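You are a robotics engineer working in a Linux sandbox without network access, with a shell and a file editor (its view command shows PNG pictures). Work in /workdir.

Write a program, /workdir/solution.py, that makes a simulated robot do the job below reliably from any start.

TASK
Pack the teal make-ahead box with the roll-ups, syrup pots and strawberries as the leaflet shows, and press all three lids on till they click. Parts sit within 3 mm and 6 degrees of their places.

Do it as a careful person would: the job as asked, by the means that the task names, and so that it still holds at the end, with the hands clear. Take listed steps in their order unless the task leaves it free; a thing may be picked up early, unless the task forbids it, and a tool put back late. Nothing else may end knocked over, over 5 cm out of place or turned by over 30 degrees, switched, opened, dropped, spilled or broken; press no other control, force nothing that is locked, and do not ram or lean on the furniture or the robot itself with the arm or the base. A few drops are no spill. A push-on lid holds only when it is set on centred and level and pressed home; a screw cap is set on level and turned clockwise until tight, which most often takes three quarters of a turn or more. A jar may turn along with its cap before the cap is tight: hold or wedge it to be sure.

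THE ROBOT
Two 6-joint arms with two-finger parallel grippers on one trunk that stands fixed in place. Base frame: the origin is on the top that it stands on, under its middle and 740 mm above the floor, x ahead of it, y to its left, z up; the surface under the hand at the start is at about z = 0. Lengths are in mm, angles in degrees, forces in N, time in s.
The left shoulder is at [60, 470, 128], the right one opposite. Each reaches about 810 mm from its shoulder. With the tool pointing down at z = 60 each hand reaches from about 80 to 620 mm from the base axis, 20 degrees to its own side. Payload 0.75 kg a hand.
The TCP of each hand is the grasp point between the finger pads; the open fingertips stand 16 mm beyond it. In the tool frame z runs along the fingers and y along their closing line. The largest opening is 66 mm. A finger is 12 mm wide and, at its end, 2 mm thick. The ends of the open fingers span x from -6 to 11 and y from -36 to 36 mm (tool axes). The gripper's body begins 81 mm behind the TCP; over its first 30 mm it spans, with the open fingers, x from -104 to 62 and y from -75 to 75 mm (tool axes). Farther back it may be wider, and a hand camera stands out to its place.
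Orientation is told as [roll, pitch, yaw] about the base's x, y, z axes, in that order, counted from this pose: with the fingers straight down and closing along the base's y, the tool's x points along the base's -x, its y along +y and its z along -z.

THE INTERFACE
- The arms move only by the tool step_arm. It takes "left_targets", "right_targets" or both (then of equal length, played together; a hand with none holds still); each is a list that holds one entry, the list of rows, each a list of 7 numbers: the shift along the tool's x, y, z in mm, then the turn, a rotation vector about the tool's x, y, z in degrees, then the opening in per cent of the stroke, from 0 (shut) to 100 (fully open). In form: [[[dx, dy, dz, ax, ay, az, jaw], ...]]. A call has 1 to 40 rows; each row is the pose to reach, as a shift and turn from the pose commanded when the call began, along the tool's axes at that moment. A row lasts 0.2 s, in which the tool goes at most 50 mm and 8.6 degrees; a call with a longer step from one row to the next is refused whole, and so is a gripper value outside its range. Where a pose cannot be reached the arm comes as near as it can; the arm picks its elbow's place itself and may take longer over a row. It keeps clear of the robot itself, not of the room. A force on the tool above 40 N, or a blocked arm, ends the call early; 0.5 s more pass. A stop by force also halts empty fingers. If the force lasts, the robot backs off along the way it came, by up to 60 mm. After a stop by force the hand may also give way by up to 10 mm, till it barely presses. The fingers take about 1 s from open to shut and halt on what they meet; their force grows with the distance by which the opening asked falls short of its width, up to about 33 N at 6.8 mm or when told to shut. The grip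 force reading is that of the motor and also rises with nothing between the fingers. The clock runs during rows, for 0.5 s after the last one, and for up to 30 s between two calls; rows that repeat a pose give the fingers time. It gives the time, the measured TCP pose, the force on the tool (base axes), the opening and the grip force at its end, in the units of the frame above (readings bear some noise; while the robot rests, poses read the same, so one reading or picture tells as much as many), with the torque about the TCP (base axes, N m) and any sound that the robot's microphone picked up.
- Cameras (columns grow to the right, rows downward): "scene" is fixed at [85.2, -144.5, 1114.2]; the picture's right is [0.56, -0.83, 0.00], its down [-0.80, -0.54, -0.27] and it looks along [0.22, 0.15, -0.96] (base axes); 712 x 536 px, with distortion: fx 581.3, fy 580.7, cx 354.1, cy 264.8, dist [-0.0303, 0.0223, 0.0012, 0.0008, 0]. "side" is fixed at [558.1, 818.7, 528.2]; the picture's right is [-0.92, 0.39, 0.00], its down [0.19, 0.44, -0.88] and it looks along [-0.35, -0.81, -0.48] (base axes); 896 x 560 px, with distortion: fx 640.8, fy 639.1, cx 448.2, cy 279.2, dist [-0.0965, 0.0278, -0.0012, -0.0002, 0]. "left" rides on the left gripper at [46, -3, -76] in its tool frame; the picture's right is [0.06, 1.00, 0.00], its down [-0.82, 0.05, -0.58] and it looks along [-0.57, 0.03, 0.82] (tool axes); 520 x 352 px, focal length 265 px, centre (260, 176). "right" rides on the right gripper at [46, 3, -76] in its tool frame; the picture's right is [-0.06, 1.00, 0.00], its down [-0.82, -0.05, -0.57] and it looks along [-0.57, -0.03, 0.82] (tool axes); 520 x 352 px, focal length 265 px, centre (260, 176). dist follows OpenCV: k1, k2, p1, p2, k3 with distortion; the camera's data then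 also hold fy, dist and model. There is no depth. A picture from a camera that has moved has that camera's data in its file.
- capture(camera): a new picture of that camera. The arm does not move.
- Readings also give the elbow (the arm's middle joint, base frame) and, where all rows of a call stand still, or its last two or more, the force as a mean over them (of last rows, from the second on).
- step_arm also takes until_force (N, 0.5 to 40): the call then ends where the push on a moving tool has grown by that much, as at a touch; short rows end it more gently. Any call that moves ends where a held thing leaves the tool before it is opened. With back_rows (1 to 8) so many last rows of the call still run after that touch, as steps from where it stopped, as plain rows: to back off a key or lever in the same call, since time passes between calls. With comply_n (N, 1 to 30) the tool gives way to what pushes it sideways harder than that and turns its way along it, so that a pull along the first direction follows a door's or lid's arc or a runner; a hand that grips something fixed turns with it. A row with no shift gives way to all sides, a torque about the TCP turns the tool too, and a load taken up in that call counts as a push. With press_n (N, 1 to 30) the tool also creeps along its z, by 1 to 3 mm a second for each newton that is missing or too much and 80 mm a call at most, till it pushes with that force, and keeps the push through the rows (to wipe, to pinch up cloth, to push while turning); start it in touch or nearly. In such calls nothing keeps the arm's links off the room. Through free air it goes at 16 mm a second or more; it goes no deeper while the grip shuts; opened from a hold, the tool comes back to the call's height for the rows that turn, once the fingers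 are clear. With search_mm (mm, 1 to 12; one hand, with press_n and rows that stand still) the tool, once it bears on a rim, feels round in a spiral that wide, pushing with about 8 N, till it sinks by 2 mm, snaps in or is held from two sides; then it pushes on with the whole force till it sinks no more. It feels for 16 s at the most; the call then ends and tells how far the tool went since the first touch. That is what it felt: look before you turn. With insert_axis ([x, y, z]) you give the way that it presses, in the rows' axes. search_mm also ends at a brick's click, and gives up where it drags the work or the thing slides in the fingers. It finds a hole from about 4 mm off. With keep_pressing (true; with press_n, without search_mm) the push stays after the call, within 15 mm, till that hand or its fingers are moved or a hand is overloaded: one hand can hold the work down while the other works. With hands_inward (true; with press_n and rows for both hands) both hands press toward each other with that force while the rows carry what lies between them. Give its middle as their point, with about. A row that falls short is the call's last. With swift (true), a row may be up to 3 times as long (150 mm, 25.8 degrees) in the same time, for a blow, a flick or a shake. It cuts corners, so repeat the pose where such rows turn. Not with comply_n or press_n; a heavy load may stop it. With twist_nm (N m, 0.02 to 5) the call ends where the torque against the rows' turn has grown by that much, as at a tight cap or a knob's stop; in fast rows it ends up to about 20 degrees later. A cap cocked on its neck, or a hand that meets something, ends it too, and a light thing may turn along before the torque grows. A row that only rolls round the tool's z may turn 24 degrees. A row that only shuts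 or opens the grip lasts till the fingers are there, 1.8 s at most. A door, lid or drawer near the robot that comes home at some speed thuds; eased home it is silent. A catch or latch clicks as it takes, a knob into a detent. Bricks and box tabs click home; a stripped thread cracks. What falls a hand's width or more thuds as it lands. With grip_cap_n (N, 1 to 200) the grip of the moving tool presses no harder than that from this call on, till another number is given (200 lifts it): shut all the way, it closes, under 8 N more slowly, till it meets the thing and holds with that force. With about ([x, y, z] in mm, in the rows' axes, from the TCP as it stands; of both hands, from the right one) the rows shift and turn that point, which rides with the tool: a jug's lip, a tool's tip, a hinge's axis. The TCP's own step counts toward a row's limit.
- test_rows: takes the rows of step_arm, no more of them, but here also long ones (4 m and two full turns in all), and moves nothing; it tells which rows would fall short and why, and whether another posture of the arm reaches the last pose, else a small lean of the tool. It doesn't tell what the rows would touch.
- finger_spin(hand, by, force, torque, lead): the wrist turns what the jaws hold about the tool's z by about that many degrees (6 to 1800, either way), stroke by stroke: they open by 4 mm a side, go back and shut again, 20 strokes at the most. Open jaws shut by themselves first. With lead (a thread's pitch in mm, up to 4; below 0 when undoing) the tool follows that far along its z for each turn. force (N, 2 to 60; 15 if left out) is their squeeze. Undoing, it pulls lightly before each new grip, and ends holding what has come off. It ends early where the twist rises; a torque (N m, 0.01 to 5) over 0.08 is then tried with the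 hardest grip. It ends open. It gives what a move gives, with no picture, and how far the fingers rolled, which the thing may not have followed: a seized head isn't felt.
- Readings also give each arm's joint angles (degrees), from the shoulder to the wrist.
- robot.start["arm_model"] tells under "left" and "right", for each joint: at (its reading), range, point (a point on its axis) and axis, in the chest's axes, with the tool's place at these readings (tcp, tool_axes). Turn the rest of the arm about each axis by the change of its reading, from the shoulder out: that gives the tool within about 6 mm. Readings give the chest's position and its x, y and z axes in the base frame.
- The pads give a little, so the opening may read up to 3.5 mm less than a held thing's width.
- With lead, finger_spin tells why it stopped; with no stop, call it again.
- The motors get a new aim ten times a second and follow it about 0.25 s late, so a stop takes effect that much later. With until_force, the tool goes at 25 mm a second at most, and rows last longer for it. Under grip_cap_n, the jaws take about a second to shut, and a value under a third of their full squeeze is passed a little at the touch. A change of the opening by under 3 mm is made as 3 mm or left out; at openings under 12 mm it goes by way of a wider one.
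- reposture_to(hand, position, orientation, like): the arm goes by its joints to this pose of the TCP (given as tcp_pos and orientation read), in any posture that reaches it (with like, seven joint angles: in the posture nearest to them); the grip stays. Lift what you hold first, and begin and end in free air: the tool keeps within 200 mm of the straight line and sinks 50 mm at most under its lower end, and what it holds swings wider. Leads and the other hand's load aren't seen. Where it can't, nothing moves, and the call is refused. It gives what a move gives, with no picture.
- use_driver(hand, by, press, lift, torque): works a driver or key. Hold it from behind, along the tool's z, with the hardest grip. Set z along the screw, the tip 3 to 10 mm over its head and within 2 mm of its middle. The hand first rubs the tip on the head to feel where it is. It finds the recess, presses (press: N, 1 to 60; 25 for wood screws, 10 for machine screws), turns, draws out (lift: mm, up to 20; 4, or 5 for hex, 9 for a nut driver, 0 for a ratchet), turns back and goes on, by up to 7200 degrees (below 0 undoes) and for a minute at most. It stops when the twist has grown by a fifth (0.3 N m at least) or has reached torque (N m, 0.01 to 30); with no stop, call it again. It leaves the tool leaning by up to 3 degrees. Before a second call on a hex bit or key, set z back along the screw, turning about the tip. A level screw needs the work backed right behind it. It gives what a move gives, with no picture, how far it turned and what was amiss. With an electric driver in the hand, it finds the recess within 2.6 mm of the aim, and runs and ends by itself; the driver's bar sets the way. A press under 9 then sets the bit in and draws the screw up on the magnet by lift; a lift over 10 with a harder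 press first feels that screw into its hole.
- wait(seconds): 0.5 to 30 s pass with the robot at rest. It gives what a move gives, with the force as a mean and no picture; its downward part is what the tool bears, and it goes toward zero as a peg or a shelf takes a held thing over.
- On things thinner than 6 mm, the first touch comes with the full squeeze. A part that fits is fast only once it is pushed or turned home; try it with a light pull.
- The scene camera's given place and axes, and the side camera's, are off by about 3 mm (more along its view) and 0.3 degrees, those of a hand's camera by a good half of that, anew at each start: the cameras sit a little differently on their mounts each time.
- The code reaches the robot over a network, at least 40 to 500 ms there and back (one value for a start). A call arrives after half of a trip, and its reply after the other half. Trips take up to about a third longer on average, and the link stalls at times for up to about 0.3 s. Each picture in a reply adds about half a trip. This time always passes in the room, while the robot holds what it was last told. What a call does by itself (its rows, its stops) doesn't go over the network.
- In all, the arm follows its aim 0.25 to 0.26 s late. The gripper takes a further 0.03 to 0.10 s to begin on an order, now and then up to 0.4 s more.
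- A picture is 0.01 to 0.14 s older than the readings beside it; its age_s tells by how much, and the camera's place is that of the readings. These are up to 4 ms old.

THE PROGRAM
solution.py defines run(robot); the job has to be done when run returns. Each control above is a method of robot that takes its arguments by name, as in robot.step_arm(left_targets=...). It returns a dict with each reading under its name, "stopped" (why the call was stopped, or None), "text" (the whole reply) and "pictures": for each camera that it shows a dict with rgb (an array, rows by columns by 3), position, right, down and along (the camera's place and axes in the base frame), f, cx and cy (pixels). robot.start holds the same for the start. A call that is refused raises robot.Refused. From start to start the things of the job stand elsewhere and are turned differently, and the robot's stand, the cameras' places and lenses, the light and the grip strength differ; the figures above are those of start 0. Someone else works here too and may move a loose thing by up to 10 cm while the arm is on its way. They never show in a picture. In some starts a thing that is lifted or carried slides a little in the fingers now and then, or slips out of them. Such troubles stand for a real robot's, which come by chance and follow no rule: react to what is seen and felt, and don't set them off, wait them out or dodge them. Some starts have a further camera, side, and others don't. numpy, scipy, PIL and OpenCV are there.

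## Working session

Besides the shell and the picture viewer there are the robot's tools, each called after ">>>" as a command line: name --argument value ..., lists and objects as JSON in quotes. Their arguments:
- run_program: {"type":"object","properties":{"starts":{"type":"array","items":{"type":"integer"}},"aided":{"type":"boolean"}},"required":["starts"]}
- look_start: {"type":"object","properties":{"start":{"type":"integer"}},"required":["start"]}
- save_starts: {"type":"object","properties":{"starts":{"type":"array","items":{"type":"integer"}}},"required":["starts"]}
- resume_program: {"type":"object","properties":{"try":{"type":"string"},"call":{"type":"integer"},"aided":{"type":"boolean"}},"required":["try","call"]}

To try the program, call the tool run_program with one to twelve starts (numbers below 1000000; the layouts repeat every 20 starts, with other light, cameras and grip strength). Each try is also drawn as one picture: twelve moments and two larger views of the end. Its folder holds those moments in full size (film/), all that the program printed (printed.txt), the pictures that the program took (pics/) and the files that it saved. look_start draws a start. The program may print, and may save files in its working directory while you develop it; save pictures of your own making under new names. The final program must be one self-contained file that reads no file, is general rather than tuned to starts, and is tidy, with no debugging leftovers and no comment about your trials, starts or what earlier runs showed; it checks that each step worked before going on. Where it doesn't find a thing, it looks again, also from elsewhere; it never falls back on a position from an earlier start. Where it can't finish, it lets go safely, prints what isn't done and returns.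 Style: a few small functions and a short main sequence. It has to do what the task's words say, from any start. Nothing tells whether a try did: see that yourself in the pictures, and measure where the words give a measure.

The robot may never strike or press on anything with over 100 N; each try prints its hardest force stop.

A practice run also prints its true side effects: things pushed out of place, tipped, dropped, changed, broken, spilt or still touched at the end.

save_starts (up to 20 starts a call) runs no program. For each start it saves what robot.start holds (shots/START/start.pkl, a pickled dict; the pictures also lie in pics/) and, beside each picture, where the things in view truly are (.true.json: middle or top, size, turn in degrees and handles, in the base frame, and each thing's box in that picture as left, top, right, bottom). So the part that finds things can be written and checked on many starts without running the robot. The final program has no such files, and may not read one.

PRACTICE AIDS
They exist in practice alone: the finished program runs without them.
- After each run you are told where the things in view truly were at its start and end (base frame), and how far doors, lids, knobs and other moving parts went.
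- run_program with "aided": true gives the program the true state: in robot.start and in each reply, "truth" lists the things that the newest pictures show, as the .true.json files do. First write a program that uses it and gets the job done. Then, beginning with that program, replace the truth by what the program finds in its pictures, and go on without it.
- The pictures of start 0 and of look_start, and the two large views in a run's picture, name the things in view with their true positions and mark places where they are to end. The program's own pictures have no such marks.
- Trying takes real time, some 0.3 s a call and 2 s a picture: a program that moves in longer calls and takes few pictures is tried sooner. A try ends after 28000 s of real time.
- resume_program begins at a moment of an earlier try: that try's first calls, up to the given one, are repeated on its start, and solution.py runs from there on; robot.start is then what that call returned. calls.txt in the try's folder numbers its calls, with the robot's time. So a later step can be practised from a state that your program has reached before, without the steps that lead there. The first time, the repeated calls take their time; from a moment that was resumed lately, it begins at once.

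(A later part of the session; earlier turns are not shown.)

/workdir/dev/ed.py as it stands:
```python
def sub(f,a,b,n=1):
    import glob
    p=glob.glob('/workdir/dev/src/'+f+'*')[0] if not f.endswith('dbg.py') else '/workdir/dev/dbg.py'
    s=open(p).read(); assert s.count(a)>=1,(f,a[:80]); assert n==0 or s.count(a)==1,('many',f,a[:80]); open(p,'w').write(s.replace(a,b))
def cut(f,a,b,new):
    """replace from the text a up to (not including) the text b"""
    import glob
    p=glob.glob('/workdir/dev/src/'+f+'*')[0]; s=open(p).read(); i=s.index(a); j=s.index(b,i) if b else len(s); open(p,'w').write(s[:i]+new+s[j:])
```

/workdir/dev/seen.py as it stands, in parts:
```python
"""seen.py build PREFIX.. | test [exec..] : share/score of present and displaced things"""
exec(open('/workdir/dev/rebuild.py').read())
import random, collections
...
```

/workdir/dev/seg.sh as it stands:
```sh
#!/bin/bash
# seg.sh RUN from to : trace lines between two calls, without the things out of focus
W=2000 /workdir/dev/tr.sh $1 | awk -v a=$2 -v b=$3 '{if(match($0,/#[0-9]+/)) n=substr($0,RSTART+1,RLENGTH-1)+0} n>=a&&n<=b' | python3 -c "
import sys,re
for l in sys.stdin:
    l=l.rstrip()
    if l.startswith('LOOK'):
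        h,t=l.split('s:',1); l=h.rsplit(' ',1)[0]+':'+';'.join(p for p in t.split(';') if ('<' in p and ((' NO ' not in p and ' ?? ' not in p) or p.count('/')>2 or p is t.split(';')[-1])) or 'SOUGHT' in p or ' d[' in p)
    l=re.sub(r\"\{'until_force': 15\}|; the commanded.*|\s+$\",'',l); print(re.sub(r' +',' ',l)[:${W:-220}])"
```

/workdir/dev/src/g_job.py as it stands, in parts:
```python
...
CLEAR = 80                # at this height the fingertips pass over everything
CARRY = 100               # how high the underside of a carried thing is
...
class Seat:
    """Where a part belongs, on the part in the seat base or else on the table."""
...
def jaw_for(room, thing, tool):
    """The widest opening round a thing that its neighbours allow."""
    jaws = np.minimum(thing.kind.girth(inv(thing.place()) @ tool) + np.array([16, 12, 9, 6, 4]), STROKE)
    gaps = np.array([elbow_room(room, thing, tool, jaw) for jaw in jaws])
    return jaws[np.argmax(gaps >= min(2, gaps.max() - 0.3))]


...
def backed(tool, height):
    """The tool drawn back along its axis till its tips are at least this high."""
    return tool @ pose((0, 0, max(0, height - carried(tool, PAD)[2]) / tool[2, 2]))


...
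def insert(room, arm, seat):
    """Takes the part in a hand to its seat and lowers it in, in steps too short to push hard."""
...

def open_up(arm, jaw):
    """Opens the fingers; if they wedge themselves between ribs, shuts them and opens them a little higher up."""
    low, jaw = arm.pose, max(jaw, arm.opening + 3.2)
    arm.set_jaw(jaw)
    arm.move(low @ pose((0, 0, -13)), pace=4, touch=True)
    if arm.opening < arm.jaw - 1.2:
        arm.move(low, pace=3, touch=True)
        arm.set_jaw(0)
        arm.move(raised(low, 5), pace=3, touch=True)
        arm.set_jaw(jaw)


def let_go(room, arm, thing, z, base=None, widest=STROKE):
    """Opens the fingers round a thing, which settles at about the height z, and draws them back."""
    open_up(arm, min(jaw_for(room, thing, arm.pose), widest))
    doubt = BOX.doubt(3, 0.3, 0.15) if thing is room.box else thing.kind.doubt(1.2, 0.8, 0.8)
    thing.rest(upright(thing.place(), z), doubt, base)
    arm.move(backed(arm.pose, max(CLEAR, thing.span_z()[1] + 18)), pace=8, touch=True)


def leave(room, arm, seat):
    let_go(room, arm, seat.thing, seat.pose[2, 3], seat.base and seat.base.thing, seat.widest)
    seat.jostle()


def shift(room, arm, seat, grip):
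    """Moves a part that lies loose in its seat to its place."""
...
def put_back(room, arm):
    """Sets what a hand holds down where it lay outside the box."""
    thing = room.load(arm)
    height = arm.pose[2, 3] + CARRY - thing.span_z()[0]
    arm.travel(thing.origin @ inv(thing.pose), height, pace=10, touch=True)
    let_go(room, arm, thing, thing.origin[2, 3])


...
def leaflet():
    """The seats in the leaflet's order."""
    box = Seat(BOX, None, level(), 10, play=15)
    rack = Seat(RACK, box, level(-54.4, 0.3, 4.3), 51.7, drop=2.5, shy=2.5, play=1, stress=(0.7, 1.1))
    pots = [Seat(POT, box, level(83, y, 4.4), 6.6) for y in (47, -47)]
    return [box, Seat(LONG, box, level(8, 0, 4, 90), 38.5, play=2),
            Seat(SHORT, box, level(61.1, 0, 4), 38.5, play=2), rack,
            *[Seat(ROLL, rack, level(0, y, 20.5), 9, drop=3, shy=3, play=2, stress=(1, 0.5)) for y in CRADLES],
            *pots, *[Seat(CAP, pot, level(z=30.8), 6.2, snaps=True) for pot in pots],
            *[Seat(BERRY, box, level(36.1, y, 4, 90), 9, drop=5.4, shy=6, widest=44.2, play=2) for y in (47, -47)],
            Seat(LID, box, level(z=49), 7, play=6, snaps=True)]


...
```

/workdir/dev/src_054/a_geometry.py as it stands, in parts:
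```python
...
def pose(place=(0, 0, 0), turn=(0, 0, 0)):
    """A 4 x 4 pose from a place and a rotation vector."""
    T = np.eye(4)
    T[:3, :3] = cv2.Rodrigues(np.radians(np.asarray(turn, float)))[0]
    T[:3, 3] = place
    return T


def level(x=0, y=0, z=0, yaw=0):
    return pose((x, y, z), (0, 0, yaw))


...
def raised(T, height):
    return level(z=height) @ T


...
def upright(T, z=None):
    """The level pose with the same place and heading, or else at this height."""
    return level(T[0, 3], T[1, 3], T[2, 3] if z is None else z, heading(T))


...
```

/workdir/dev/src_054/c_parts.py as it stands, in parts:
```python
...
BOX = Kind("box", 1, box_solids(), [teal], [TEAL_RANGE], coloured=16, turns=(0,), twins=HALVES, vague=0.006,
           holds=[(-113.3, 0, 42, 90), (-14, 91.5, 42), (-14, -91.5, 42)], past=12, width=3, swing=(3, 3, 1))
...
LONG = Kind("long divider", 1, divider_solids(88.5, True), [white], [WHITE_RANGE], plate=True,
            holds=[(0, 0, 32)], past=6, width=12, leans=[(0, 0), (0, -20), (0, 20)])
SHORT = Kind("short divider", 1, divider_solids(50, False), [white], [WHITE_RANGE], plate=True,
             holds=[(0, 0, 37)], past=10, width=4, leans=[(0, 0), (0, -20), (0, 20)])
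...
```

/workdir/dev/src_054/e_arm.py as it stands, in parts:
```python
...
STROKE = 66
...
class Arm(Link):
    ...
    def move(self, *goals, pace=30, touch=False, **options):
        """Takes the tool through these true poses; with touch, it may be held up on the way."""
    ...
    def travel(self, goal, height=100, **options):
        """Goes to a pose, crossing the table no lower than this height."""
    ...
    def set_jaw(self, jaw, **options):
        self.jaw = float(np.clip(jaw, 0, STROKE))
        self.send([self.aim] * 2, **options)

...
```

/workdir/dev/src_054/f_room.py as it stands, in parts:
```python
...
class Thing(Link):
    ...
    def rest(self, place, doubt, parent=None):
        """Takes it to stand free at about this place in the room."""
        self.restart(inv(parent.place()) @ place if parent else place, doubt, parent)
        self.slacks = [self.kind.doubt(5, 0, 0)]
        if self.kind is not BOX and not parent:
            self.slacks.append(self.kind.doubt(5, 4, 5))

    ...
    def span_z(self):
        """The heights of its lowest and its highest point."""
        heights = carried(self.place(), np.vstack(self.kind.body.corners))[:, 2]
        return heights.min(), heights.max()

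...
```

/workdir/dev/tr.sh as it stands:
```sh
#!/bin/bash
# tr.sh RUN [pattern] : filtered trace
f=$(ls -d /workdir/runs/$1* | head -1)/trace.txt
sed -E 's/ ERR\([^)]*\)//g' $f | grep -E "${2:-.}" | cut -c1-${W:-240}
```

View /workdir/w/s.png

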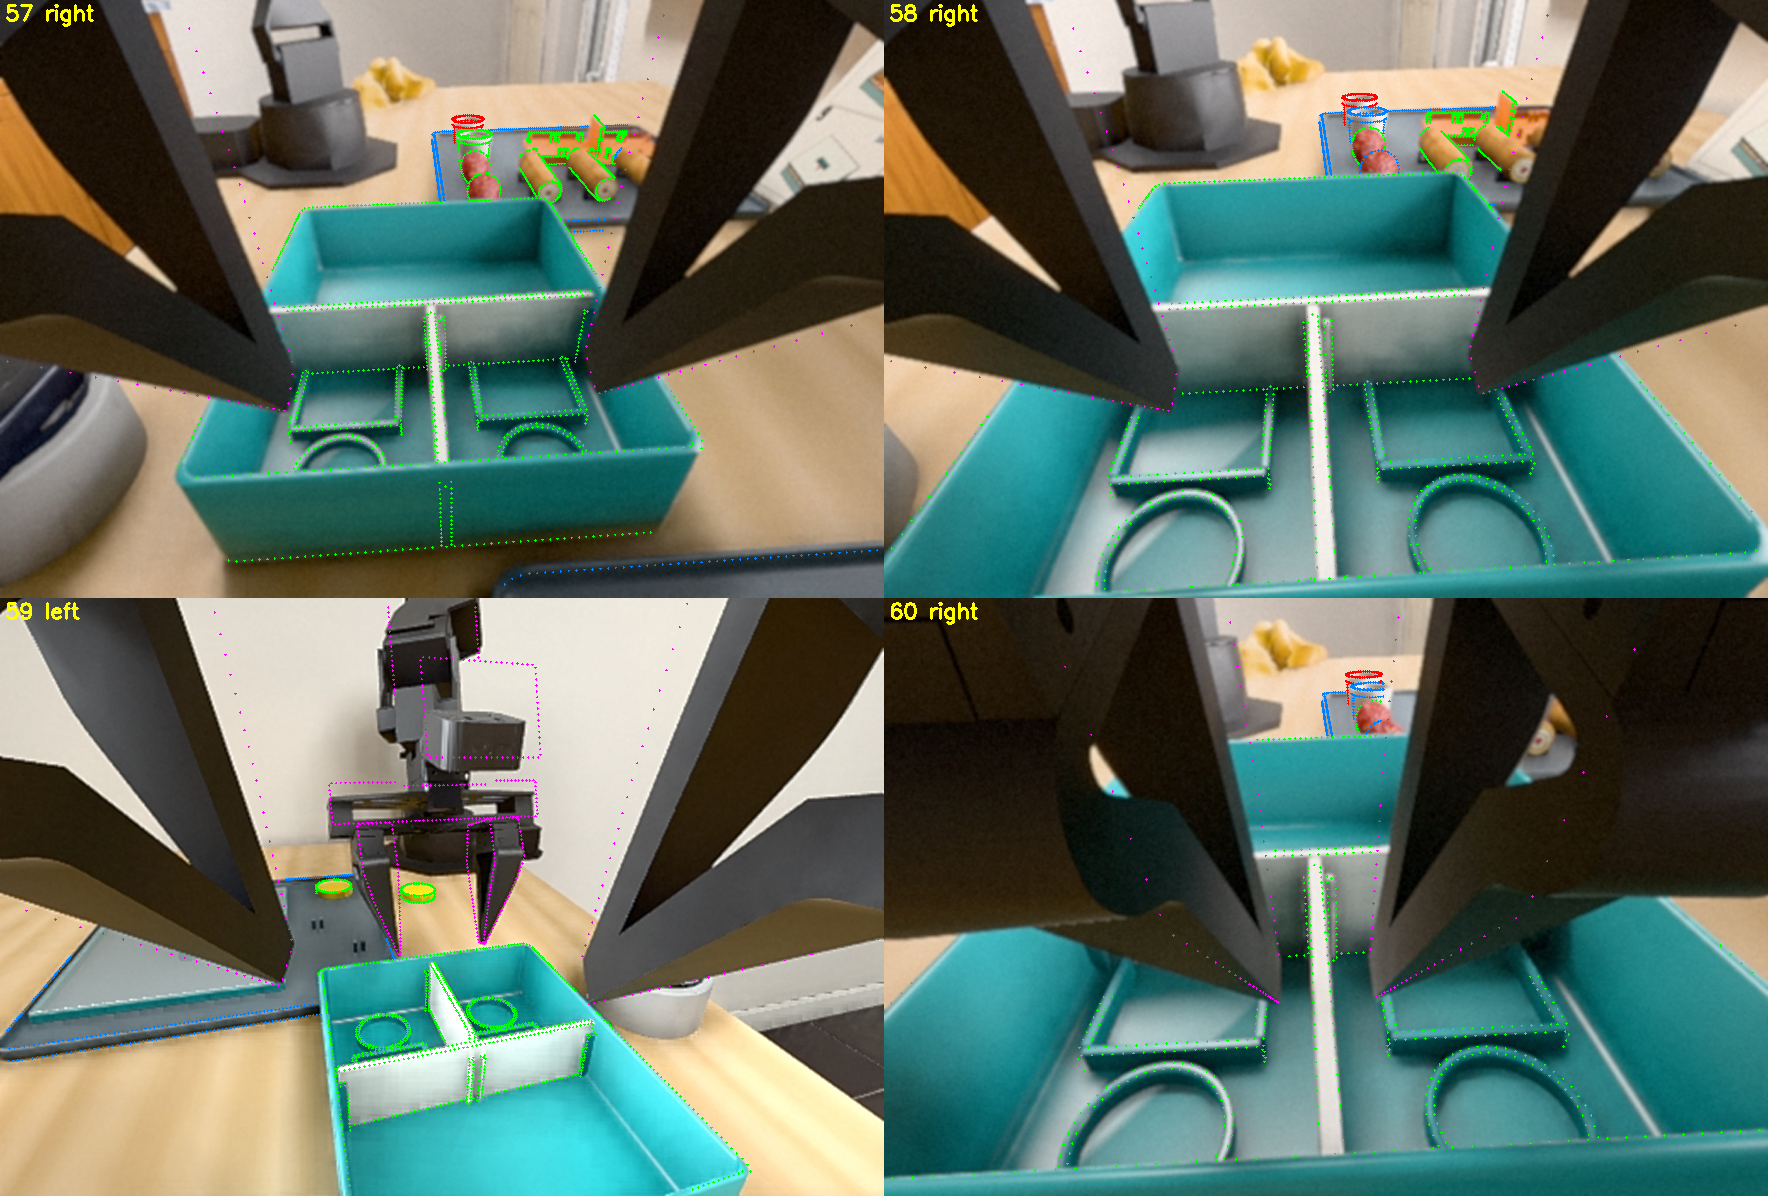

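```bash
cd /workdir; python3 - <<'E'
import sys; sys.path.insert(0,'/workdir/dev')
from ed import *
cut('g_job','def open_up','def leave','''def open_up(arm, jaw):
    """Opens the fingers and lifts them a little; gives the pose in which they opened.

    If they wedge themselves between ribs, they shut again and open a little higher up.
    """
    jaw = max(jaw, arm.opening + 3.2)
    arm.set_jaw(jaw)
    low = arm.pose
    arm.move(low @ pose((0, 0, -13)), pace=4, touch=True)
    if arm.opening < arm.jaw - 1.2:
        arm.move(low, pace=3, touch=True)
        arm.set_jaw(0)
        arm.move(raised(low, 5), pace=3, touch=True)
        arm.set_jaw(jaw)
    return low


def let_go(room, arm, thing, z, base=None, widest=STROKE):
    """Opens the fingers round a thing, which settles at about the height z, and draws them back."""
    place = open_up(arm, min(jaw_for(room, thing, arm.pose), widest)) @ thing.pose
    doubt = BOX.doubt(3, 0.3, 0.15) if thing is room.box else thing.kind.doubt(1.2, 0.8, 0.8)
    thing.rest(upright(place, z), doubt, base)
    arm.move(backed(arm.pose, max(CLEAR, thing.span_z()[1] + 18)), pace=8, touch=True)


''')
sub('g_job','''    height = arm.pose[2, 3] + CARRY - thing.span_z()[0]
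    arm.travel(thing.origin @ inv(thing.pose), height, pace=10, touch=True)
''','''    tool, height = thing.origin @ inv(thing.pose), arm.pose[2, 3] + CARRY - thing.span_z()[0]
    arm.travel(raised(tool, 25), height, pace=10, touch=True)
    arm.move(tool, pace=5, touch=True)
''')
sub('g_job','''    return [box, Seat(LONG, box, level(8, 0, 4, 90), 38.5, play=2),
            Seat(SHORT, box, level(61.1, 0, 4), 38.5, play=2), rack,''','''    return [box, Seat(LONG, box, level(8, 0, 4, 90), 38.5, play=2, stress=(0.5, 1)),
            Seat(SHORT, box, level(61.1, 0, 4), 38.5, play=2, stress=(0.5, 1)), rack,''')
E
cat dev/seen.py dev/recall.py; diff dev/src_050/g_job.py dev/src/g_job.py; python3 dev/sum.py 054 | cut -c1-220
```

```text
"""seen.py build PREFIX.. | test [exec..] : share/score of present and displaced things"""
exec(open('/workdir/dev/rebuild.py').read())
import random, collections
if args[0]=='build':
    random.seed(1); cases=[]
    for run in runs(args[1:]):
        log=loadlog(run); small=[log[0],next(l for l in log if l['kind']=='capture' and l['camera']=='scene')]
        L=[l for l in log if l['kind']=='look' and l['name']!='scene' and l['n']>9 and l['truth']]
        for kind in KINDS[1:]:
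            good=[]
            for l in L:
                for k,(n,T,side,ok) in enumerate(l['things']):
                    if n!=kind.name or side: continue
                    c=carried(inv(l['cam']),carried(T,kind.shape.bounds.mean(0))); px=c[:2]/c[2]*265+(260,176)
                    tr=[u for u in truths(l,kind) if norm(u['centre'][:2]-T[:2,3])<15]
                    if tr and c[2]>0 and norm(c)<260 and abs(px[0]-260)<50 and 60<px[1]<290 and not any(t[2]==l['name'] for t in l['things']): good.append((l,k))
            for l,k in random.sample(good,min(5 if kind in (POT,LONG,SHORT) else 2,len(good))): cases.append((run,small,l,k))
    pickle.dump(cases,open('/workdir/w/seen.pkl','wb')); print(len(cases))
else:
    cases=pickle.load(open('/workdir/w/seen.pkl','rb')); R=collections.defaultdict(list); only=[a for a in args[1:] if '=' not in a]
    for a in args[1:]:
        if '=' in a: exec(a)
    rng=np.random.default_rng(0)
    for i,(run,small,l,k) in enumerate(cases):
        name=l['things'][k][0]
        if only and name not in only: continue
        room=rebuild(small,l); shot=room.capture(l['name']); T=l['things'][k][1]
        t=next(t for t in room.things if t.known and t.kind.name==name and np.allclose(t.place(),T,atol=1e-6))
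        f=room.fit(shot,t,t.kind.doubt(2,0,0))
        inbox=t is not room.box and room.box.covers(T)
        if f: R[name,'here',inbox].append((f.share,f.score,i))
        a=rng.uniform(0,6.28); d=rng.uniform(30,60); t.rest(pose((d*np.cos(a),d*np.sin(a),0))@T@level(yaw=rng.uniform(-20,20)),t.kind.doubt(1,.5,.3))
        f=room.fit(shot,t,t.kind.doubt(5,0,0))
        t.known=False; t.origin=T
        if f and norm((inv(T)@shot.camera.place()@f.pose)[1,3])>15 and room.vacant(t,shot.camera.place()@f.pose): R[name,'gone',inbox].append((f.share,f.score,i))
    for key in sorted(R):
        A=np.array(R[key]); q=[0,5,20,50] if key[1]=='here' else [100,95,80,50]
        print('%-14s %s %-5s n=%3d'%(*key,len(A)),'share',np.percentile(A[:,0],q),'score',np.percentile(A[:,1],q),'mean',np.percentile(A[:,:2].mean(1),q), A[A[:,:2].mean(1).argsort()[:3] if key[1]=='here' else A[:,:2].mean(1).argsort()[-3:],2].astype(int))
"""recall.py build | test : hand-camera search of things taken out of the belief"""
exec(open('/workdir/dev/rebuild.py').read())
import random, time, collections
if args[0]=='build':
    random.seed(0); cases=[]
    for run in runs(args[1:]):
        log=loadlog(run); L=[l for l in log if l['kind']=='look' and l['name']!='scene' and l['n']>9 and not any(t[2]==l['name'] for t in l['things'])]
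        small=[log[0],next(l for l in log if l['kind']=='capture' and l['camera']=='scene')]
        for kind in KINDS[1:]:
            good=[]; away=[]
            for l in L:
                v=None; room=None
                for u in truths(l,kind):
                    c=carried(inv(l['cam']),u['centre']); 
                    if c[2]<1: continue
                    px=c[:2]/c[2]*265+(260,176); B=[t[1] for t in l['things'] if t[0]=='box']
                    inbox=kind is not BOX and B and (abs(carried(inv(B[0]),u['centre'])[:2])<(115,93)).all()
                    if 170<norm(c)<400 and abs(px[0]-260)<75 and 25<px[1]<290 and not inbox and u['centre'][2]<35: good.append((l,u))
                if not truths(l,kind): away.append((l,None))
            for l,u in random.sample(good,min(2,len(good)))+random.sample(away,min(1,len(away))): cases.append((run,small,l,kind.name,u))
    pickle.dump(cases,open('/workdir/w/recall.pkl','wb')); print(collections.Counter((c[3],c[4] is None) for c in cases))
else:
    cases=pickle.load(open('/workdir/w/recall.pkl','rb')); R=collections.defaultdict(collections.Counter); bad=[]; t0=time.time()
    for a in args[1:]:
        if '=' in a: exec(a)
    only=[a for a in args[1:] if '=' not in a]
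    for i,(run,small,l,name,u) in enumerate(cases):
        if only and name not in only: continue
        kind=KIND[name]; room=rebuild(small,l); mine=[t for t in room.things if t.kind is kind]
        if u:
            near=[t for t in mine if t.known and norm(t.place()[:2,3]-u['centre'][:2])<25]
            t=near[0] if near else next((t for t in mine if not t.known),None)
        else: t=mine[0]
        if t is None or t.held(): continue
        if kind is BOX and any(o.known and o is not t and o.kind is not TRAY and t.covers(o.place()) for o in room.things): continue
        t.origin=t.place() if i%2 and kind is not BOX else None
        t.lose(); shot=room.capture(l['name']); room.seek(shot,t)
        def right(u): return norm(t.place()[:2,3]-u['centre'][:2])<20 and (kind.turns is ROUND or abs(wrap(heading(t.place())-u['yaw'],360/len(kind.turns)))<15)
        r=('ok' if any(map(right,truths(l,kind))) else 'WRONG') if t.known else 'missed' if u else 'none'
        R[name][r]+=1
        if r in('missed','WRONG'): bad.append((i,run,l['n'],name,r,t.place()[:3,3].round().tolist() if t.known else '',u and u['centre']))
    for n,c in R.items(): print(n,dict(c))
    for b in bad: print(b)
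    print(time.time()-t0)
119c119
<     hop: float = 2.5      # how far above it the part is let go after such a shift
---
>     widest: float = STROKE  # how far the fingers may open as they let it go
398,399c398,402
<     """Opens the fingers; if they wedge themselves between ribs, shuts them and opens them a little higher up."""
<     low = arm.pose
---
>     """Opens the fingers and lifts them a little; gives the pose in which they opened.
> 
>     If they wedge themselves between ribs, they shut again and open a little higher up.
>     """
>     jaw = max(jaw, arm.opening + 3.2)
401,403c404,406
<     if arm.opening < arm.jaw - 2:
<         arm.move(low @ pose((0, 0, -13)), pace=8, touch=True)
<     if arm.opening < arm.jaw - 2:
---
>     low = arm.pose
>     arm.move(low @ pose((0, 0, -13)), pace=4, touch=True)
>     if arm.opening < arm.jaw - 1.2:
407a411
>     return low
410c414
< def let_go(room, arm, thing, z, base=None):
---
> def let_go(room, arm, thing, z, base=None, widest=STROKE):
412c416
<     open_up(arm, jaw_for(room, thing, arm.pose))
---
>     place = open_up(arm, min(jaw_for(room, thing, arm.pose), widest)) @ thing.pose
414c418
<     thing.rest(upright(thing.place(), z), doubt, base)
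---
>     thing.rest(upright(place, z), doubt, base)
419c423
<     let_go(room, arm, seat.thing, seat.pose[2, 3], seat.base and seat.base.thing)
---
>     let_go(room, arm, seat.thing, seat.pose[2, 3], seat.base and seat.base.thing, seat.widest)
433c437
<     arm.settle(seat.tool(turn, seat.hop))
---
>     arm.settle(seat.tool(turn, min(seat.drop, 3)))
440,441c444,446
<     height = arm.pose[2, 3] + CARRY - thing.span_z()[0]
<     arm.travel(thing.origin @ inv(thing.pose), height, pace=10, touch=True)
---
>     tool, height = thing.origin @ inv(thing.pose), arm.pose[2, 3] + CARRY - thing.span_z()[0]
>     arm.travel(raised(tool, 25), height, pace=10, touch=True)
>     arm.move(tool, pace=5, touch=True)
535d539
<     firm_side = pose(turn=(-4, 0, 0))    # set down leaning this way, a strawberry does not roll over
537,538c541,542
<     return [box, Seat(LONG, box, level(8, 0, 4, 90), 38.5, play=2),
<             Seat(SHORT, box, level(61.1, 0, 4), 38.5, play=2), rack,
---
>     return [box, Seat(LONG, box, level(8, 0, 4, 90), 38.5, play=2, stress=(0.5, 1)),
>             Seat(SHORT, box, level(61.1, 0, 4), 38.5, play=2, stress=(0.5, 1)), rack,
541,542c545
<             *[Seat(BERRY, box, level(36.1, y, 4, 90) @ firm_side, 9, drop=3.6, shy=6, hop=1.5, play=2)
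<               for y in (47, -47)],
---
>             *[Seat(BERRY, box, level(36.1, y, 4, 90), 9, drop=5.4, shy=6, widest=44.2, play=2) for y in (47, -47)],
== 054_start147 ['#75', 't=167']
   #72  /  : Stopped: the pot lid is nowhere to be seen
   #75  /  : Not done: box, long divider, short divider, rack, roll-up, roll-up, roll-up, roll-up, syrup pot, syrup pot, pot lid, pot lid
== 054_start148 ['#597', 't=980']
== 054_start149 ['#564', 't=848']
   #139 short divider / carry F [-1.8, -8.9, 14.2]
   #152 short divider False offset [6.73 0.46 0.62] tries 1 rel [   6.6   -1.1    0.4   -0.1   -0.3 -179.4] TRUE in box (61.0 0.0 4.0 | 1.0 tilt 0.0) 0
   #184 short divider False offset [6.76 0.45 0.52] tries 2 rel [   6.8    0.1    0.4   -0.1    0.1 -179.5] TRUE in box (61.0 1.0 4.0 | 0.0 tilt 0.0) 0
   #216 short divider False offset [3.63 0.78 0.15] tries 3 rel [   3.6    0.4    0.7   -0.1    0.2 -179.9] TRUE in box (61.0 1.0 4.0 | 0.0 tilt 0.0) 0
   #248 short divider False offset [6.7  0.5  0.29] tries 4 rel [   6.7    0.2    0.4   -0.2    0.1 -179.7] TRUE in box (61.0 1.0 4.0 | 0.0 tilt 0.0) 0
   #280 short divider False offset [6.23 0.36 0.32] tries 4 rel [   6.2    0.4    0.2   -0.2    0.5 -179.7] TRUE in box (61.0 0.0 4.0 | 0.0 tilt 0.0) 0
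   #312 short divider False offset [5.77 0.54 0.55] tries 4 rel [   5.8   -0.3    0.5   -0.    -0.8 -179.4] TRUE in box (61.0 1.0 4.0 | 1.0 tilt 0.0) 0
   #344 short divider False offset [6.56 0.5  0.29] tries 4 rel [   6.5    0.3    0.4   -0.1    0.4 -179.8] TRUE in box (61.0 -0.1 4.0 | 0.0 tilt 0.0) 0
   #376 short divider False offset [5.47 0.48 0.75] tries 4 rel [   5.4    0.7    0.4   -0.1    1.2 -179.6] TRUE in box (61.0 -0.1 4.0 | 0.0 tilt 0.0) 0
   #408 short divider False offset [3.63 0.67 0.21] tries 4 rel [   3.6    0.1    0.6   -0.1   -0.3 -179.8] TRUE in box (60.0 -0.0 4.0 | 0.0 tilt 0.0) 0
   #440 short divider False offset [5.73 0.48 0.45] tries 4 rel [   5.7   -0.6    0.4   -0.1   -0.7 -179.6] TRUE in box (61.0 -0.1 4.0 | 0.0 tilt 0.0) 0
   #446 short divider / grasp : Setback: the fingers do not get round the short divider
   #452 short divider False offset [5.77 0.84 0.31] tries 4 rel [   5.8   -0.2    0.7   -0.3   -0.  -179.7] TRUE in box (61.0 -0.1 4.0 | 0.0 tilt 0.0) 0
   #474 short divider / carry : Setback: the short divider goes in beside its slot
   #500 short divider / carry F [-2.3, 7.5, 15.4]
   #501 short divider / carry F [-1.2, 7.6, 13.6]
   #523 short divider / carry : Setback: the short divider does not go in
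   #544 short divider / carry F [-1.3, 6.8, 12.3]
   #545 short divider / carry F [-3.0, 13.9, 22.3]
   #546 short divider / carry F [-0.3, 9.2, 17.5]
   #549 short divider / carry F [-0.9, 11.3, 14.0]
   #552 short divider / carry F [-1.2, 9.4, 14.3]
   #555 short divider / carry F [-0.8, 9.4, 13.8]
   #555 short divider / carry : Setback: the short divider does not go in
   #558 short divider / recover F [0.6, 7.1, 13.3]
   #561 short divider / recover : Stopped: the short divider could not be put in place
   #562 short divider / recover F [-3.0, 11.8, 19.3]
   #563 short divider / recover F [-4.7, 16.0, 16.5]
   #563 short divider / recover : Setback: the left hand falls short
   #564 short divider / recover : Not done: short divider, rack, roll-up, roll-up, roll-up, roll-up, syrup pot, syrup pot, pot lid, pot lid, strawberry, straw
== 054_start150 ['#672', 't=1363']
   #146 short divider False offset [5.11 0.81 0.21] tries 1 rel [  5.    0.8   0.7   0.3  -0.  179.9] TRUE in box (60.0 0.0 4.0 | 0.0 tilt 0.0) 0
   #178 short divider False offset [6.36 0.66 0.26] tries 2 rel [   6.3    0.7    0.5   -0.2    0.  -179.8] TRUE in box (61.0 0.0 4.0 | 0.0 tilt 0.0) 0
   #381 rack False offset [1.77 1.15 0.27] tries 1 rel [  -2.    -1.     0.7    0.2   -0.4 -179.9] TRUE in box (-55.0 -1.0 4.0 | 0.0 tilt 0.0) 0
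   #387 rack False offset [1.58 1.18 0.28] tries 1 rel [  -1.9   -0.7    0.7    0.2   -0.4 -179.9] TRUE in box (-55.0 -1.0 4.0 | 0.0 tilt 0.0) 0
== 054_start151 ['#579', 't=922']
== 054_start152 ['#639', 't=963']
   #138 short divider False offset [2.79 0.34 0.45] tries 1 rel [  -2.6    1.     0.3    0.1    0.7 -179.7] TRUE in box (60.0 0.0 4.0 | 0.0 tilt 0.0) 0
   #212 rack False offset [1.24 0.44 0.23] tries 1 rel [   0.     1.1    0.     0.1   -0.3 -179.8] TRUE in box (-54.0 1.0 4.0 | 0.0 tilt 0.0) 0
   #457 pot lid False offset [3.87 0.47 0.35] tries 1 rel [  2.3   3.1   0.3   0.3  -0.2 -14.9] TRUE in box (82.0 46.0 30.8 | 68.0 tilt 0.0) 0
== 054_start153 ['#904', 't=1522']
   #105 long divider / carry : Setback: the long divider does not go in
   #133 long divider False offset [3.93 0.26 0.18] tries 2 rel [ 3.9  0.3  0.2  0.2 -0.   0. ] TRUE in box (7.0 -0.1 4.0 | -90.0 tilt 0.0) 0
   #166 long divider False offset [9.18 0.23 0.17] tries 3 rel [-9.2  0.6  0.1  0.  -0.1 -0.1] TRUE in box (7.0 -0.1 4.0 | -90.0 tilt 0.0) 0
   #198 long divider False offset [ 7.89 -0.38  0.19] tries 4 rel [-7.9  0.1 -0.5  0.1 -0.1 -0.2] TRUE in box (8.0 -1.1 4.0 | -90.0 tilt 0.0) 0
   #230 long divider False offset [4.84 0.25 0.37] tries 4 rel [-4.8 -0.4  0.2 -0.4  0.  -0.3] TRUE in box (8.0 -1.1 4.0 | -90.0 tilt 0.0) 0
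   #262 long divider False offset [4.14 0.42 0.27] tries 4 rel [-4.1  0.2  0.2  0.2 -0.1 -0.1] TRUE in box (8.0 -1.1 4.0 | -90.0 tilt 0.0) 0
   #294 long divider False offset [3.88 0.45 0.14] tries 4 rel [-3.9  0.2  0.3  0.1 -0.1 -0.1] TRUE in box (8.0 -1.1 4.0 | -90.0 tilt 0.0) 0
   #326 long divider False offset [5.79 0.01 0.08] tries 4 rel [-5.8  0.1 -0.   0.1 -0.  -0.1] TRUE in box (8.0 -1.1 4.0 | -90.0 tilt 0.0) 0
   #358 long divider False offset [4.72 0.05 0.17] tries 4 rel [-4.7  0.1 -0.   0.2 -0.  -0.1] TRUE in box (8.0 -1.1 4.0 | -90.0 tilt 0.0) 0
   #390 long divider False offset [ 5.57 -0.03  0.17] tries 4 rel [-5.5 -0.7 -0.   0.  -0.  -0.2] TRUE in box (9.0 -0.2 4.0 | -90.0 tilt 0.0) 0
   #638 syrup pot / grasp : Setback: the syrup pot is not where it was
== 054_start154 ['#717', 't=1496']
   #84 box / approach : Setback: the box is not where it was
   #95 box False offset [65.55  0.25  0.59] tries 1 rel [ 4.6 65.4 -0.1  0.1  0.1 -0.6]
   #196 short divider False offset [5.96 0.51 0.32] tries 1 rel [  5.9   0.5   0.3   0.3   0.  179.8] TRUE in box (61.0 1.0 4.0 | 0.0 tilt 0.0) 0
   #228 short divider False offset [4.17 0.51 0.48] tries 2 rel [   4.1   -0.7    0.4   -0.2   -0.5 -179.5] TRUE in box (60.0 0.0 4.0 | 1.0 tilt 0.0) 0
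   #260 short divider False offset [5.74 0.39 0.5 ] tries 3 rel [   5.7   -0.     0.2   -0.4    0.1 -179.6] TRUE in box (61.0 0.0 4.0 | 0.0 tilt 0.0) 0
== 054_start155 ['#657', 't=1081']
   #278 roll-up / let_go : Setback: the roll-up has tipped in the fingers
   #280 roll-up / approach : Setback: the roll-up is not where it was
   #288 roll-up False offset [189.76   0.51   6.8 ] tries 1 rel [ 135.5 -263.3    0.5    0.    -0.     6.8] TRUE in box (-189.0 238.0 22.0 | 6.0 tilt 0.0) 13
   #294 roll-up / grasp : Setback: the roll-up is not where it was
   #304 roll-up False offset [188.91  -0.51   5.4 ] tries 1 rel [ 134.6 -262.8   -0.5    0.    -0.     5.4] TRUE in box (-189.0 239.0 22.0 | 5.0 tilt 0.0) 13
   #362 rack False offset [1.72 1.8  0.45] tries 1 rel [ -2.4  -0.4   1.1  -0.1   0.7 179.7] TRUE in box (-56.0 0.0 4.0 | 0.0 tilt 0.0) 0
   #368 rack False offset [1.61 1.85 0.46] tries 1 rel [ -2.3  -0.2   1.1  -0.1   0.7 179.6] TRUE in box (-56.0 0.0 4.0 | 0.0 tilt 0.0) 0
== 054_start156 ['#924', 't=1376']
   #112 long divider False offset [5.73 0.91 0.3 ] tries 1 rel [-5.7 -0.1  0.8 -0.3  0.1 -0.2] TRUE in box (7.0 -1.0 4.0 | -90.0 tilt 0.0) 0
   #181 short divider False offset [6.88 0.41 0.28] tries 1 rel [   6.8    0.7    0.3    0.1    0.4 -179.8] TRUE in box (61.0 0.0 4.0 | 0.0 tilt 0.0) 0
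   #213 short divider False offset [5.21 0.54 0.44] tries 2 rel [   5.2    0.6    0.4   -0.2    0.5 -179.6] TRUE in box (61.0 1.0 4.0 | 0.0 tilt 0.0) 0
   #245 short divider False offset [5.69 0.45 0.79] tries 3 rel [   5.7   -0.3    0.4   -0.1    0.5 -179.2] TRUE in box (59.0 0.0 4.0 | 0.0 tilt 0.0) 0
   #277 short divider False offset [5.18 0.39 0.43] tries 4 rel [   5.2    0.6    0.4   -0.     0.6 -179.6] TRUE in box (60.0 1.0 4.0 | 0.0 tilt 0.0) 0
   #309 short divider False offset [4.84 0.44 0.43] tries 4 rel [   4.8    0.5    0.4    0.     0.4 -179.6] TRUE in box (59.0 1.0 4.0 | 0.0 tilt 0.0) 0
   #341 short divider False offset [5.6  0.43 0.35] tries 4 rel [   5.6    0.2    0.4   -0.1    0.3 -179.7] TRUE in box (60.0 0.0 4.0 | 0.0 tilt 0.0) 0
   #373 short divider False offset [5.87 0.48 0.6 ] tries 4 rel [   5.8   -0.6    0.4    0.1   -0.1 -179.4] TRUE in box (61.0 0.0 4.0 | 0.0 tilt 0.0) 0
   #405 short divider False offset [5.36 0.38 0.36] tries 4 rel [   5.3   -0.6    0.3   -0.1    0.3 -179.7] TRUE in box (60.0 -1.0 4.0 | 0.0 tilt 0.0) 0
   #511 roll-up False offset [2.22 0.93 0.41] tries 1 rel [-1.2  0.5  0.6  0.1 -0.4 -0.1] TRUE in box (-56.0 -64.0 21.0 | 0.0 tilt 0.0) 12
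   #527 roll-up False offset [2.84 0.46 0.35] tries 2 rel [ 1.7  1.1  0.4  0.  -0.   0.3] TRUE in box (-57.0 -65.0 21.0 | 0.0 tilt 0.0) 13
   #542 rack False offset [2.13 0.91 0.28] tries 1 rel [  -1.7   -1.6    0.6    0.3   -0.2 -179.8] TRUE in box (-56.0 -1.0 4.0 | 0.0 tilt 0.0) 0
   #546 rack False offset [2.33 0.91 0.23] tries 1 rel [  -2.    -1.7    0.6    0.3   -0.1 -179.9] TRUE in box (-56.0 -1.0 4.0 | 0.0 tilt 0.0) 0
== 054_start157 ['#703', 't=1198']
   #54 box / carry F [-4.3, 12.0, 28.3]
   #55 box / carry F [-4.5, 10.7, 27.8]
   #55 box / carry : Setback: the left hand falls short
   #56 box / recover F [-4.4, 11.3, 27.5]
   #64 box / carry F [-5.0, 10.4, 29.1]
   #65 box / carry F [-4.6, 9.4, 27.8]
   #65 box / carry : Setback: the left hand falls short
   #66 box / recover F [-4.4, 7.8, 27.4]
   #75 box / carry F [-3.8, 12.2, 26.8]
   #82 box / carry F [-2.9, 9.9, 10.2]
   #124 long divider False offset [2.27 0.63 0.64] tries 1 rel [ 2.3  0.   0.3  0.6  0.1 -0.2] TRUE in box (8.0 1.0 4.0 | 90.0 tilt 0.0) 0
   #156 long divider False offset [4.85 0.2  0.54] tries 2 rel [-4.8 -0.3  0.1  0.3 -0.  -0.5] TRUE in box (8.0 1.0 4.0 | 90.0 tilt 0.0) 0
   #268 rack False offset [1.24 0.61 0.64] tries 1 rel [ -1.7   0.2   0.5   0.    0.1 179.4] TRUE in box (-56.0 -1.0 4.0 | 0.0 tilt 0.0) 0
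   #647 box lid / carry : Setback: stopped in row 4 (right hand): the held thing left the tool; the commanded pose is now the measured one
   #657 box lid False offset [390.39 -44.77   0.87] tries 1 rel [322.4 220.2 -44.8  -0.1  -0.  179.1] TRUE in box (321.0 221.0 4.5 | 0.0 tilt 0.0) 0
== 054_start158 ['#730', 't=1271']
   #143 short divider False offset [3.83 0.26 0.45] tries 1 rel [   3.8    0.5    0.2   -0.1    0.7 -179.7] TRUE in box (60.0 0.0 4.0 | 0.0 tilt 0.0) 0
   #175 short divider False offset [5.8  0.24 0.21] tries 2 rel [   5.8    0.3    0.2   -0.1    0.3 -179.8] TRUE in box (60.0 0.0 4.0 | 0.0 tilt 0.0) 0
   #207 short divider False offset [6.22 0.21 0.33] tries 3 rel [   6.2    0.4    0.1   -0.2    0.5 -179.8] TRUE in box (59.0 0.0 4.0 | 0.0 tilt 0.0) 0
   #239 short divider False offset [5.98 0.23 0.41] tries 4 rel [   6.     0.2    0.2   -0.1    0.4 -179.6] TRUE in box (61.0 0.0 4.0 | 1.0 tilt 0.0) 0
   #312 rack False offset [1.33 0.44 0.36] tries 1 rel [  -1.9    0.2    0.2    0.4    0.  -179.8] TRUE in box (-56.0 0.0 4.0 | 1.0 tilt 0.0) 0
```

```bash
cd /workdir; W=200 dev/seg.sh 054_start157 36 86; sed -n '/-- fill long/,/-- fill short/p' runs/054_start153/trace.txt | head -50 | grep -v ^LOOK | cut -c1-170
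```

```text
 #36 t=88 l (261.8 -58.2 163.8 | 85.4 tilt 27.3) o65.9 F[-1.8, 4.1, -1.2] g0.1 miss [-3.4 -0.8 0.1]
LOOK 15 #37 left: short divider <0.93/0.81/1 0.92/0.80/0>
-- fill box
-- approach box left
 #38 t=92 r (269.8 -189.2 210.2 | -70.5 tilt 32.0) o65.9 F[0.0, 0.5, 0.8] g0.1 miss [ 1.5 -0.7 -1.1]
 #39 t=94 l (242.3 33.8 159.3 | 89.0 tilt 0.3) o65.9 F[1.7, -4.0, -0.1] g0.1 miss [2.2 2.4 1.9]
LOOK 16 #40 left: box <0.99/0.90/0 0.99/0.91/0>
 #41 t=96 l (240.6 -3.3 97.0 | 88.8 tilt 0.2) o65.9 F[-1.6, 3.4, 0.5] g0.0 miss [1.4 0.2 1. ]
LOOK 17 #42 left: box <1.00/0.90/0 1.00/0.91/0>
CHECK box False offset [157.74 0.41 88.79] tries 0 rel [ 8. 157.5 -0.3 -0.3 0.2 88.8]
-- grasp box left
 #43 t=99 l (241.0 -4.7 96.8 | 88.9 tilt 0.3) o19.5 F[-1.3, 3.2, -2.0] g0.1
 #44 t=100 l (239.9 -3.8 77.0 | 88.9 tilt 0.1) o19.5 F[0.5, -0.8, 1.2] g0.0 miss [ 0.7 -0.2 -0.4]
LOOK 18 #45 left: box <0.94/0.92/0 0.93/0.90/0>
 #46 t=103 l (239.5 -3.5 43.9 | 88.9 tilt 0.2) o19.5 F[0.8, -0.1, 1.1] g0.0 miss [ 0.3 0. -1.8]
 #47 t=105 l (238.9 -3.3 43.2 | 88.7 tilt 0.3) o3.6 F[-1.8, 3.1, 3.1] g27.2 {'grip_cap_n': 200}
 #48 t=106 l (237.2 -4.9 69.6 | 88.6 tilt 0.3) o3.8 F[0.8, 0.2, -3.2] g27.3 miss [-1.7 -1.6 1.4]
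LOOK 19 #49 left: box <0.04/0.54/1 0.75/0.76/1> d[ 1.1 0.5 3.5 -0.1 -1.7 0.3]
-- insert box left
-- carry box left
 #50 t=110 l (236.6 -4.5 139.3 | 88.5 tilt 0.7) o4.4 F[1.8, -0.2, -4.6] g26.9 miss [-0.4 0.1 -4.1]
 #51 t=114 l (194.4 118.3 140.0 | 0.7 tilt 2.2) o4.4 F[1.8, -4.2, -1.6] g27.1 miss [ 2.1 0.1 -2.8]
LOOK 20 #52 left: box NO <0.09/0.38/0 0.09/0.35/1 0.09/0.09/0>
LOOK 21 #53 right: box NO <0.20/0.18/1 0.47/0.36/16 0.28/0.23/3>
 #54 t=121 l (234.3 -8.1 64.9 | 87.6 tilt 2.0) o3.8 F[-4.3, 12.0, 28.3] g26.8 miss [-4.9 -4.8 22.3]
 #55 t=123 l (234.4 -8.4 64.7 | 87.7 tilt 2.0) o3.8 F[-4.5, 10.7, 27.8] g27.0 miss [-4.8 -5.1 22.2]
PRINT Setback: the left hand falls short
-- recover
 #56 t=124 l (234.5 -8.6 64.7 | 87.7 tilt 1.9) o3.8 F[-4.4, 11.3, 27.5] g27.2
 #57 t=126 l (239.6 -1.7 94.1 | 88.0 tilt 3.4) o4.0 F[0.5, 2.0, -4.6] g27.1
 #58 t=127 l (239.7 -1.8 94.5 | 88.0 tilt 3.4) o4.0 F[-0.4, 1.1, -4.5] g27.1
 #59 t=129 l (245.3 -4.2 166.8 | 88.8 tilt 3.1) o6.3 F[-2.2, 2.1, -4.5] g27.1
-- insert box left
-- carry box left
 #60 t=130 l (245.2 -4.2 171.0 | 88.8 tilt 2.9) o6.5 F[-2.2, 3.1, -4.6] g27.1 miss [-0.1 -0. 4.2]
 #61 t=134 l (195.3 119.7 139.4 | 0.6 tilt 2.9) o5.2 F[1.8, -4.5, -1.5] g27.1 miss [ 3. 1.4 -3.4]
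LOOK 22 #62 left: box NO <0.11/0.26/0 0.13/0.24/0 0.13/0.25/0>
LOOK 23 #63 right: box NO <0.17/0.16/2 0.47/0.34/18 0.61/0.44/15>
 #64 t=142 l (233.5 -6.4 64.1 | 87.5 tilt 1.8) o3.8 F[-5.0, 10.4, 29.1] g26.7 miss [-5.7 -3.1 21.5]
 #65 t=143 l (233.6 -6.6 64.0 | 87.6 tilt 1.6) o3.8 F[-4.6, 9.4, 27.8] g26.9 miss [-5.6 -3.4 21.5]
PRINT Setback: the left hand falls short
-- recover
 #66 t=144 l (233.6 -6.8 64.0 | 87.7 tilt 1.6) o3.8 F[-4.4, 7.8, 27.4] g27.2
 #67 t=147 l (237.9 0.0 92.7 | 88.0 tilt 3.8) o4.0 F[-2.0, 1.2, -3.5] g27.4
 #68 t=148 l (238.1 -0.2 93.4 | 88.1 tilt 3.8) o4.0 F[-0.7, 0.4, -4.7] g27.1
 #69 t=150 l (244.0 -4.1 170.2 | 88.6 tilt 3.1) o6.7 F[-1.6, 3.7, -4.3] g27.1
-- insert box left
-- carry box left
 #70 t=151 l (244.3 -4.5 172.6 | 88.8 tilt 2.9) o6.7 F[-1.3, 3.1, -4.5] g26.7 miss [ 0.3 -0.4 2.3]
 #71 t=155 l (194.8 121.2 136.9 | 0.1 tilt 3.0) o5.2 F[2.0, -3.8, -2.4] g27.3 miss [ 2.5 2.9 -5.9]
LOOK 24 #72 left: box <0.09/0.51/0 0.13/0.25/0>
LOOK 25 #73 right: box NO <0.17/0.16/2 0.42/0.31/15 0.59/0.44/14>
 #74 t=160 l (191.9 119.4 66.7 | -0.3 tilt 2.4) o3.8 F[0.1, 1.8, 6.6] g27.1 miss [-0.3 1.1 -0.6]
 #75 t=161 l (192.1 119.3 65.8 | -0.2 tilt 1.8) o3.8 F[-3.8, 12.2, 26.8] g27.0 miss [-0.1 1.1 8.4]
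LOOK 26 #76 left: box <0.75/0.72/1 0.75/0.72/1>
LOOK 27 #77 right: box <0.34/0.29/8 0.84/0.76/18> d[ -0.3 6.2 -22.5 0.3 0.1 -0.3]
 #78 t=164 l (187.5 117.2 75.0 | -0.0 tilt 2.2) o3.8 F[0.9, 0.4, -4.6] g27.0 miss [ 0.9 -0.9 -3.1] OFF [1.8 9.7 0.3]
 #79 t=165 l (186.7 118.8 66.4 | 0.0 tilt 2.7) o3.8 F[1.6, 1.5, 0.4] g26.8 miss [ 0.1 0.7 -4.2]
LOOK 28 #80 left: box <1.00/0.81/1 1.00/0.91/0>
LOOK 29 #81 right: box <0.82/0.73/7 0.82/0.75/0>
 #82 t=168 l (187.1 118.4 65.7 | -0.2 tilt 2.7) o3.8 F[-2.9, 9.9, 10.2] g27.5 miss [-0.3 0.6 -0. ] OFF [ 0.9 -1. 0.4]
-- let_go box left
 #83 t=170 l (187.2 118.4 65.7 | -0.1 tilt 2.7) o18.7 F[0.6, 0.0, -0.3] g0.1
 #84 t=172 l (185.2 114.7 76.5 | -0.9 tilt 2.7) o18.7 F[0.9, -0.1, -2.2] g0.0 miss [-1.7 -3.1 -2.2]
 #85 t=173 l (183.4 112.1 94.8 | -1.7 tilt 2.4) o18.7 F[0.7, -0.3, -2.1] g0.0 miss [-1.4 -1.8 -1.1]
-- approach box left
 #86 t=181 l (160.0 113.1 156.2 | 179.2 tilt 0.4) o65.9 F[0.6, 0.3, -1.4] g0.0 miss [-1.2 -2.1 -0.8]
-- fill long divider
-- approach long divider right
  #68 t=152 l (269.7 191.0 210.8 | 69.9 tilt 31.8) o66.1 F[2.0, -3.6, -0.8] g0.0    miss [-0.5 -0.3 -0. ]
  #69 t=155 r (282.4 -296.4 151.1 | -89.9 tilt 0.1) o66.1 F[1.8, 1.1, 0.1] g0.0    miss [ 1.5 -1.4 -0.3]
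  #71 t=157 r (282.1 -259.3 95.2 | -89.9 tilt 0.5) o66.1 F[-0.5, 0.0, 0.8] g0.0    miss [ 0.9  0.7 -0.8]
CHECK long divider False offset [273.4    0.35  89.21] tries 0 rel [  82.3 -260.7    0.3    0.     0.1   89.2]
-- grasp long divider right
  #73 t=160 r (281.9 -259.3 94.9 | -90.5 tilt 0.5) o28.1 F[0.4, -0.4, 0.3] g0.2   
  #74 t=162 r (280.8 -258.0 71.6 | -90.1 tilt 0.2) o28.1 F[0.3, 0.2, 1.3] g0.0 {'until_force': 15}   miss [-0.4  1.9  0.2]
  #76 t=164 r (282.1 -260.5 45.9 | -90.2 tilt 0.1) o28.1 F[0.1, 0.8, 0.9] g0.0 {'until_force': 15}   miss [ 0.9 -0.6 -0.4]
  #77 t=166 r (281.7 -260.7 45.3 | -90.2 tilt 0.2) o11.0 F[0.6, 0.1, 5.7] g31.0 {'grip_cap_n': 200}  
  #78 t=168 r (283.3 -258.6 71.7 | -90.4 tilt 0.6) o11.0 F[0.8, 1.3, -2.2] g31.0    miss [1.7 2.1 1.4]
-- insert long divider right
-- carry long divider right
  #80 t=171 r (286.2 -257.7 143.5 | -90.6 tilt 1.0) o11.0 F[0.9, 0.1, -1.9] g31.2    miss [2.1 0.9 2.1]
  #81 t=176 r (195.3 -3.0 144.4 | 0.2 tilt 0.9) o11.0 F[-1.3, -3.6, -0.9] g31.7    miss [1.5 0.2 3.3]
  #84 t=180 r (193.5 -3.3 97.0 | 0.6 tilt 0.6) o11.0 F[0.3, 0.7, 1.1] g31.0    miss [-0.2 -0.4 -0.5]
  #85 t=182 r (193.6 -2.0 88.0 | 0.6 tilt 0.7) o11.0 F[-1.1, 0.4, 1.3] g30.8    miss [-0.1  0.9  0.4]
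  #88 t=184 r (193.8 -2.9 85.7 | 0.4 tilt 0.6) o11.0 F[0.1, 3.8, -0.7] g31.1    miss [ 0.  0. -0.] OFF [ 0.  40.5  0. ]
  #89 t=186 r (194.0 -2.3 82.4 | -0.1 tilt 0.9) o11.0 F[-1.1, -3.2, 12.9] g30.4    miss [0.2 0.6 4.3]
  #92 t=191 r (194.4 -2.6 80.3 | 0.1 tilt 0.8) o11.0 F[-0.9, -2.3, 5.7] g31.2    miss [0.5 0.3 2.1]
  #95 t=194 r (194.6 -2.0 75.3 | -0.1 tilt 0.8) o11.0 F[-0.1, -1.3, 7.9] g30.9    miss [0.7 0.8 4. ]
  #96 t=197 r (194.3 -2.2 74.3 | -0.2 tilt 1.0) o11.0 F[1.3, 1.6, 7.8] g31.1    miss [0.5 0.6 3. ]
  #99 t=202 r (192.3 -4.1 74.1 | 0.2 tilt 6.6) o11.0 F[0.9, 2.6, -0.8] g31.0    miss [-0.4 -1.3  3.4]
  #102 t=208 r (190.0 -6.1 74.4 | 0.8 tilt 12.5) o11.0 F[0.1, -0.5, 3.0] g31.3    miss [-0.8 -0.9  4.2]
  #105 t=212 r (189.0 -7.2 74.3 | 1.0 tilt 17.6) o11.0 F[-0.5, 0.5, -1.7] g31.3    miss [ 0.2 -0.9  4.3]
PRINT Setback: the long divider does not go in

-- recover
  #108 t=215 r (189.0 -7.2 74.6 | 1.0 tilt 17.5) o11.0 F[0.2, -1.5, -0.8] g31.1   
```

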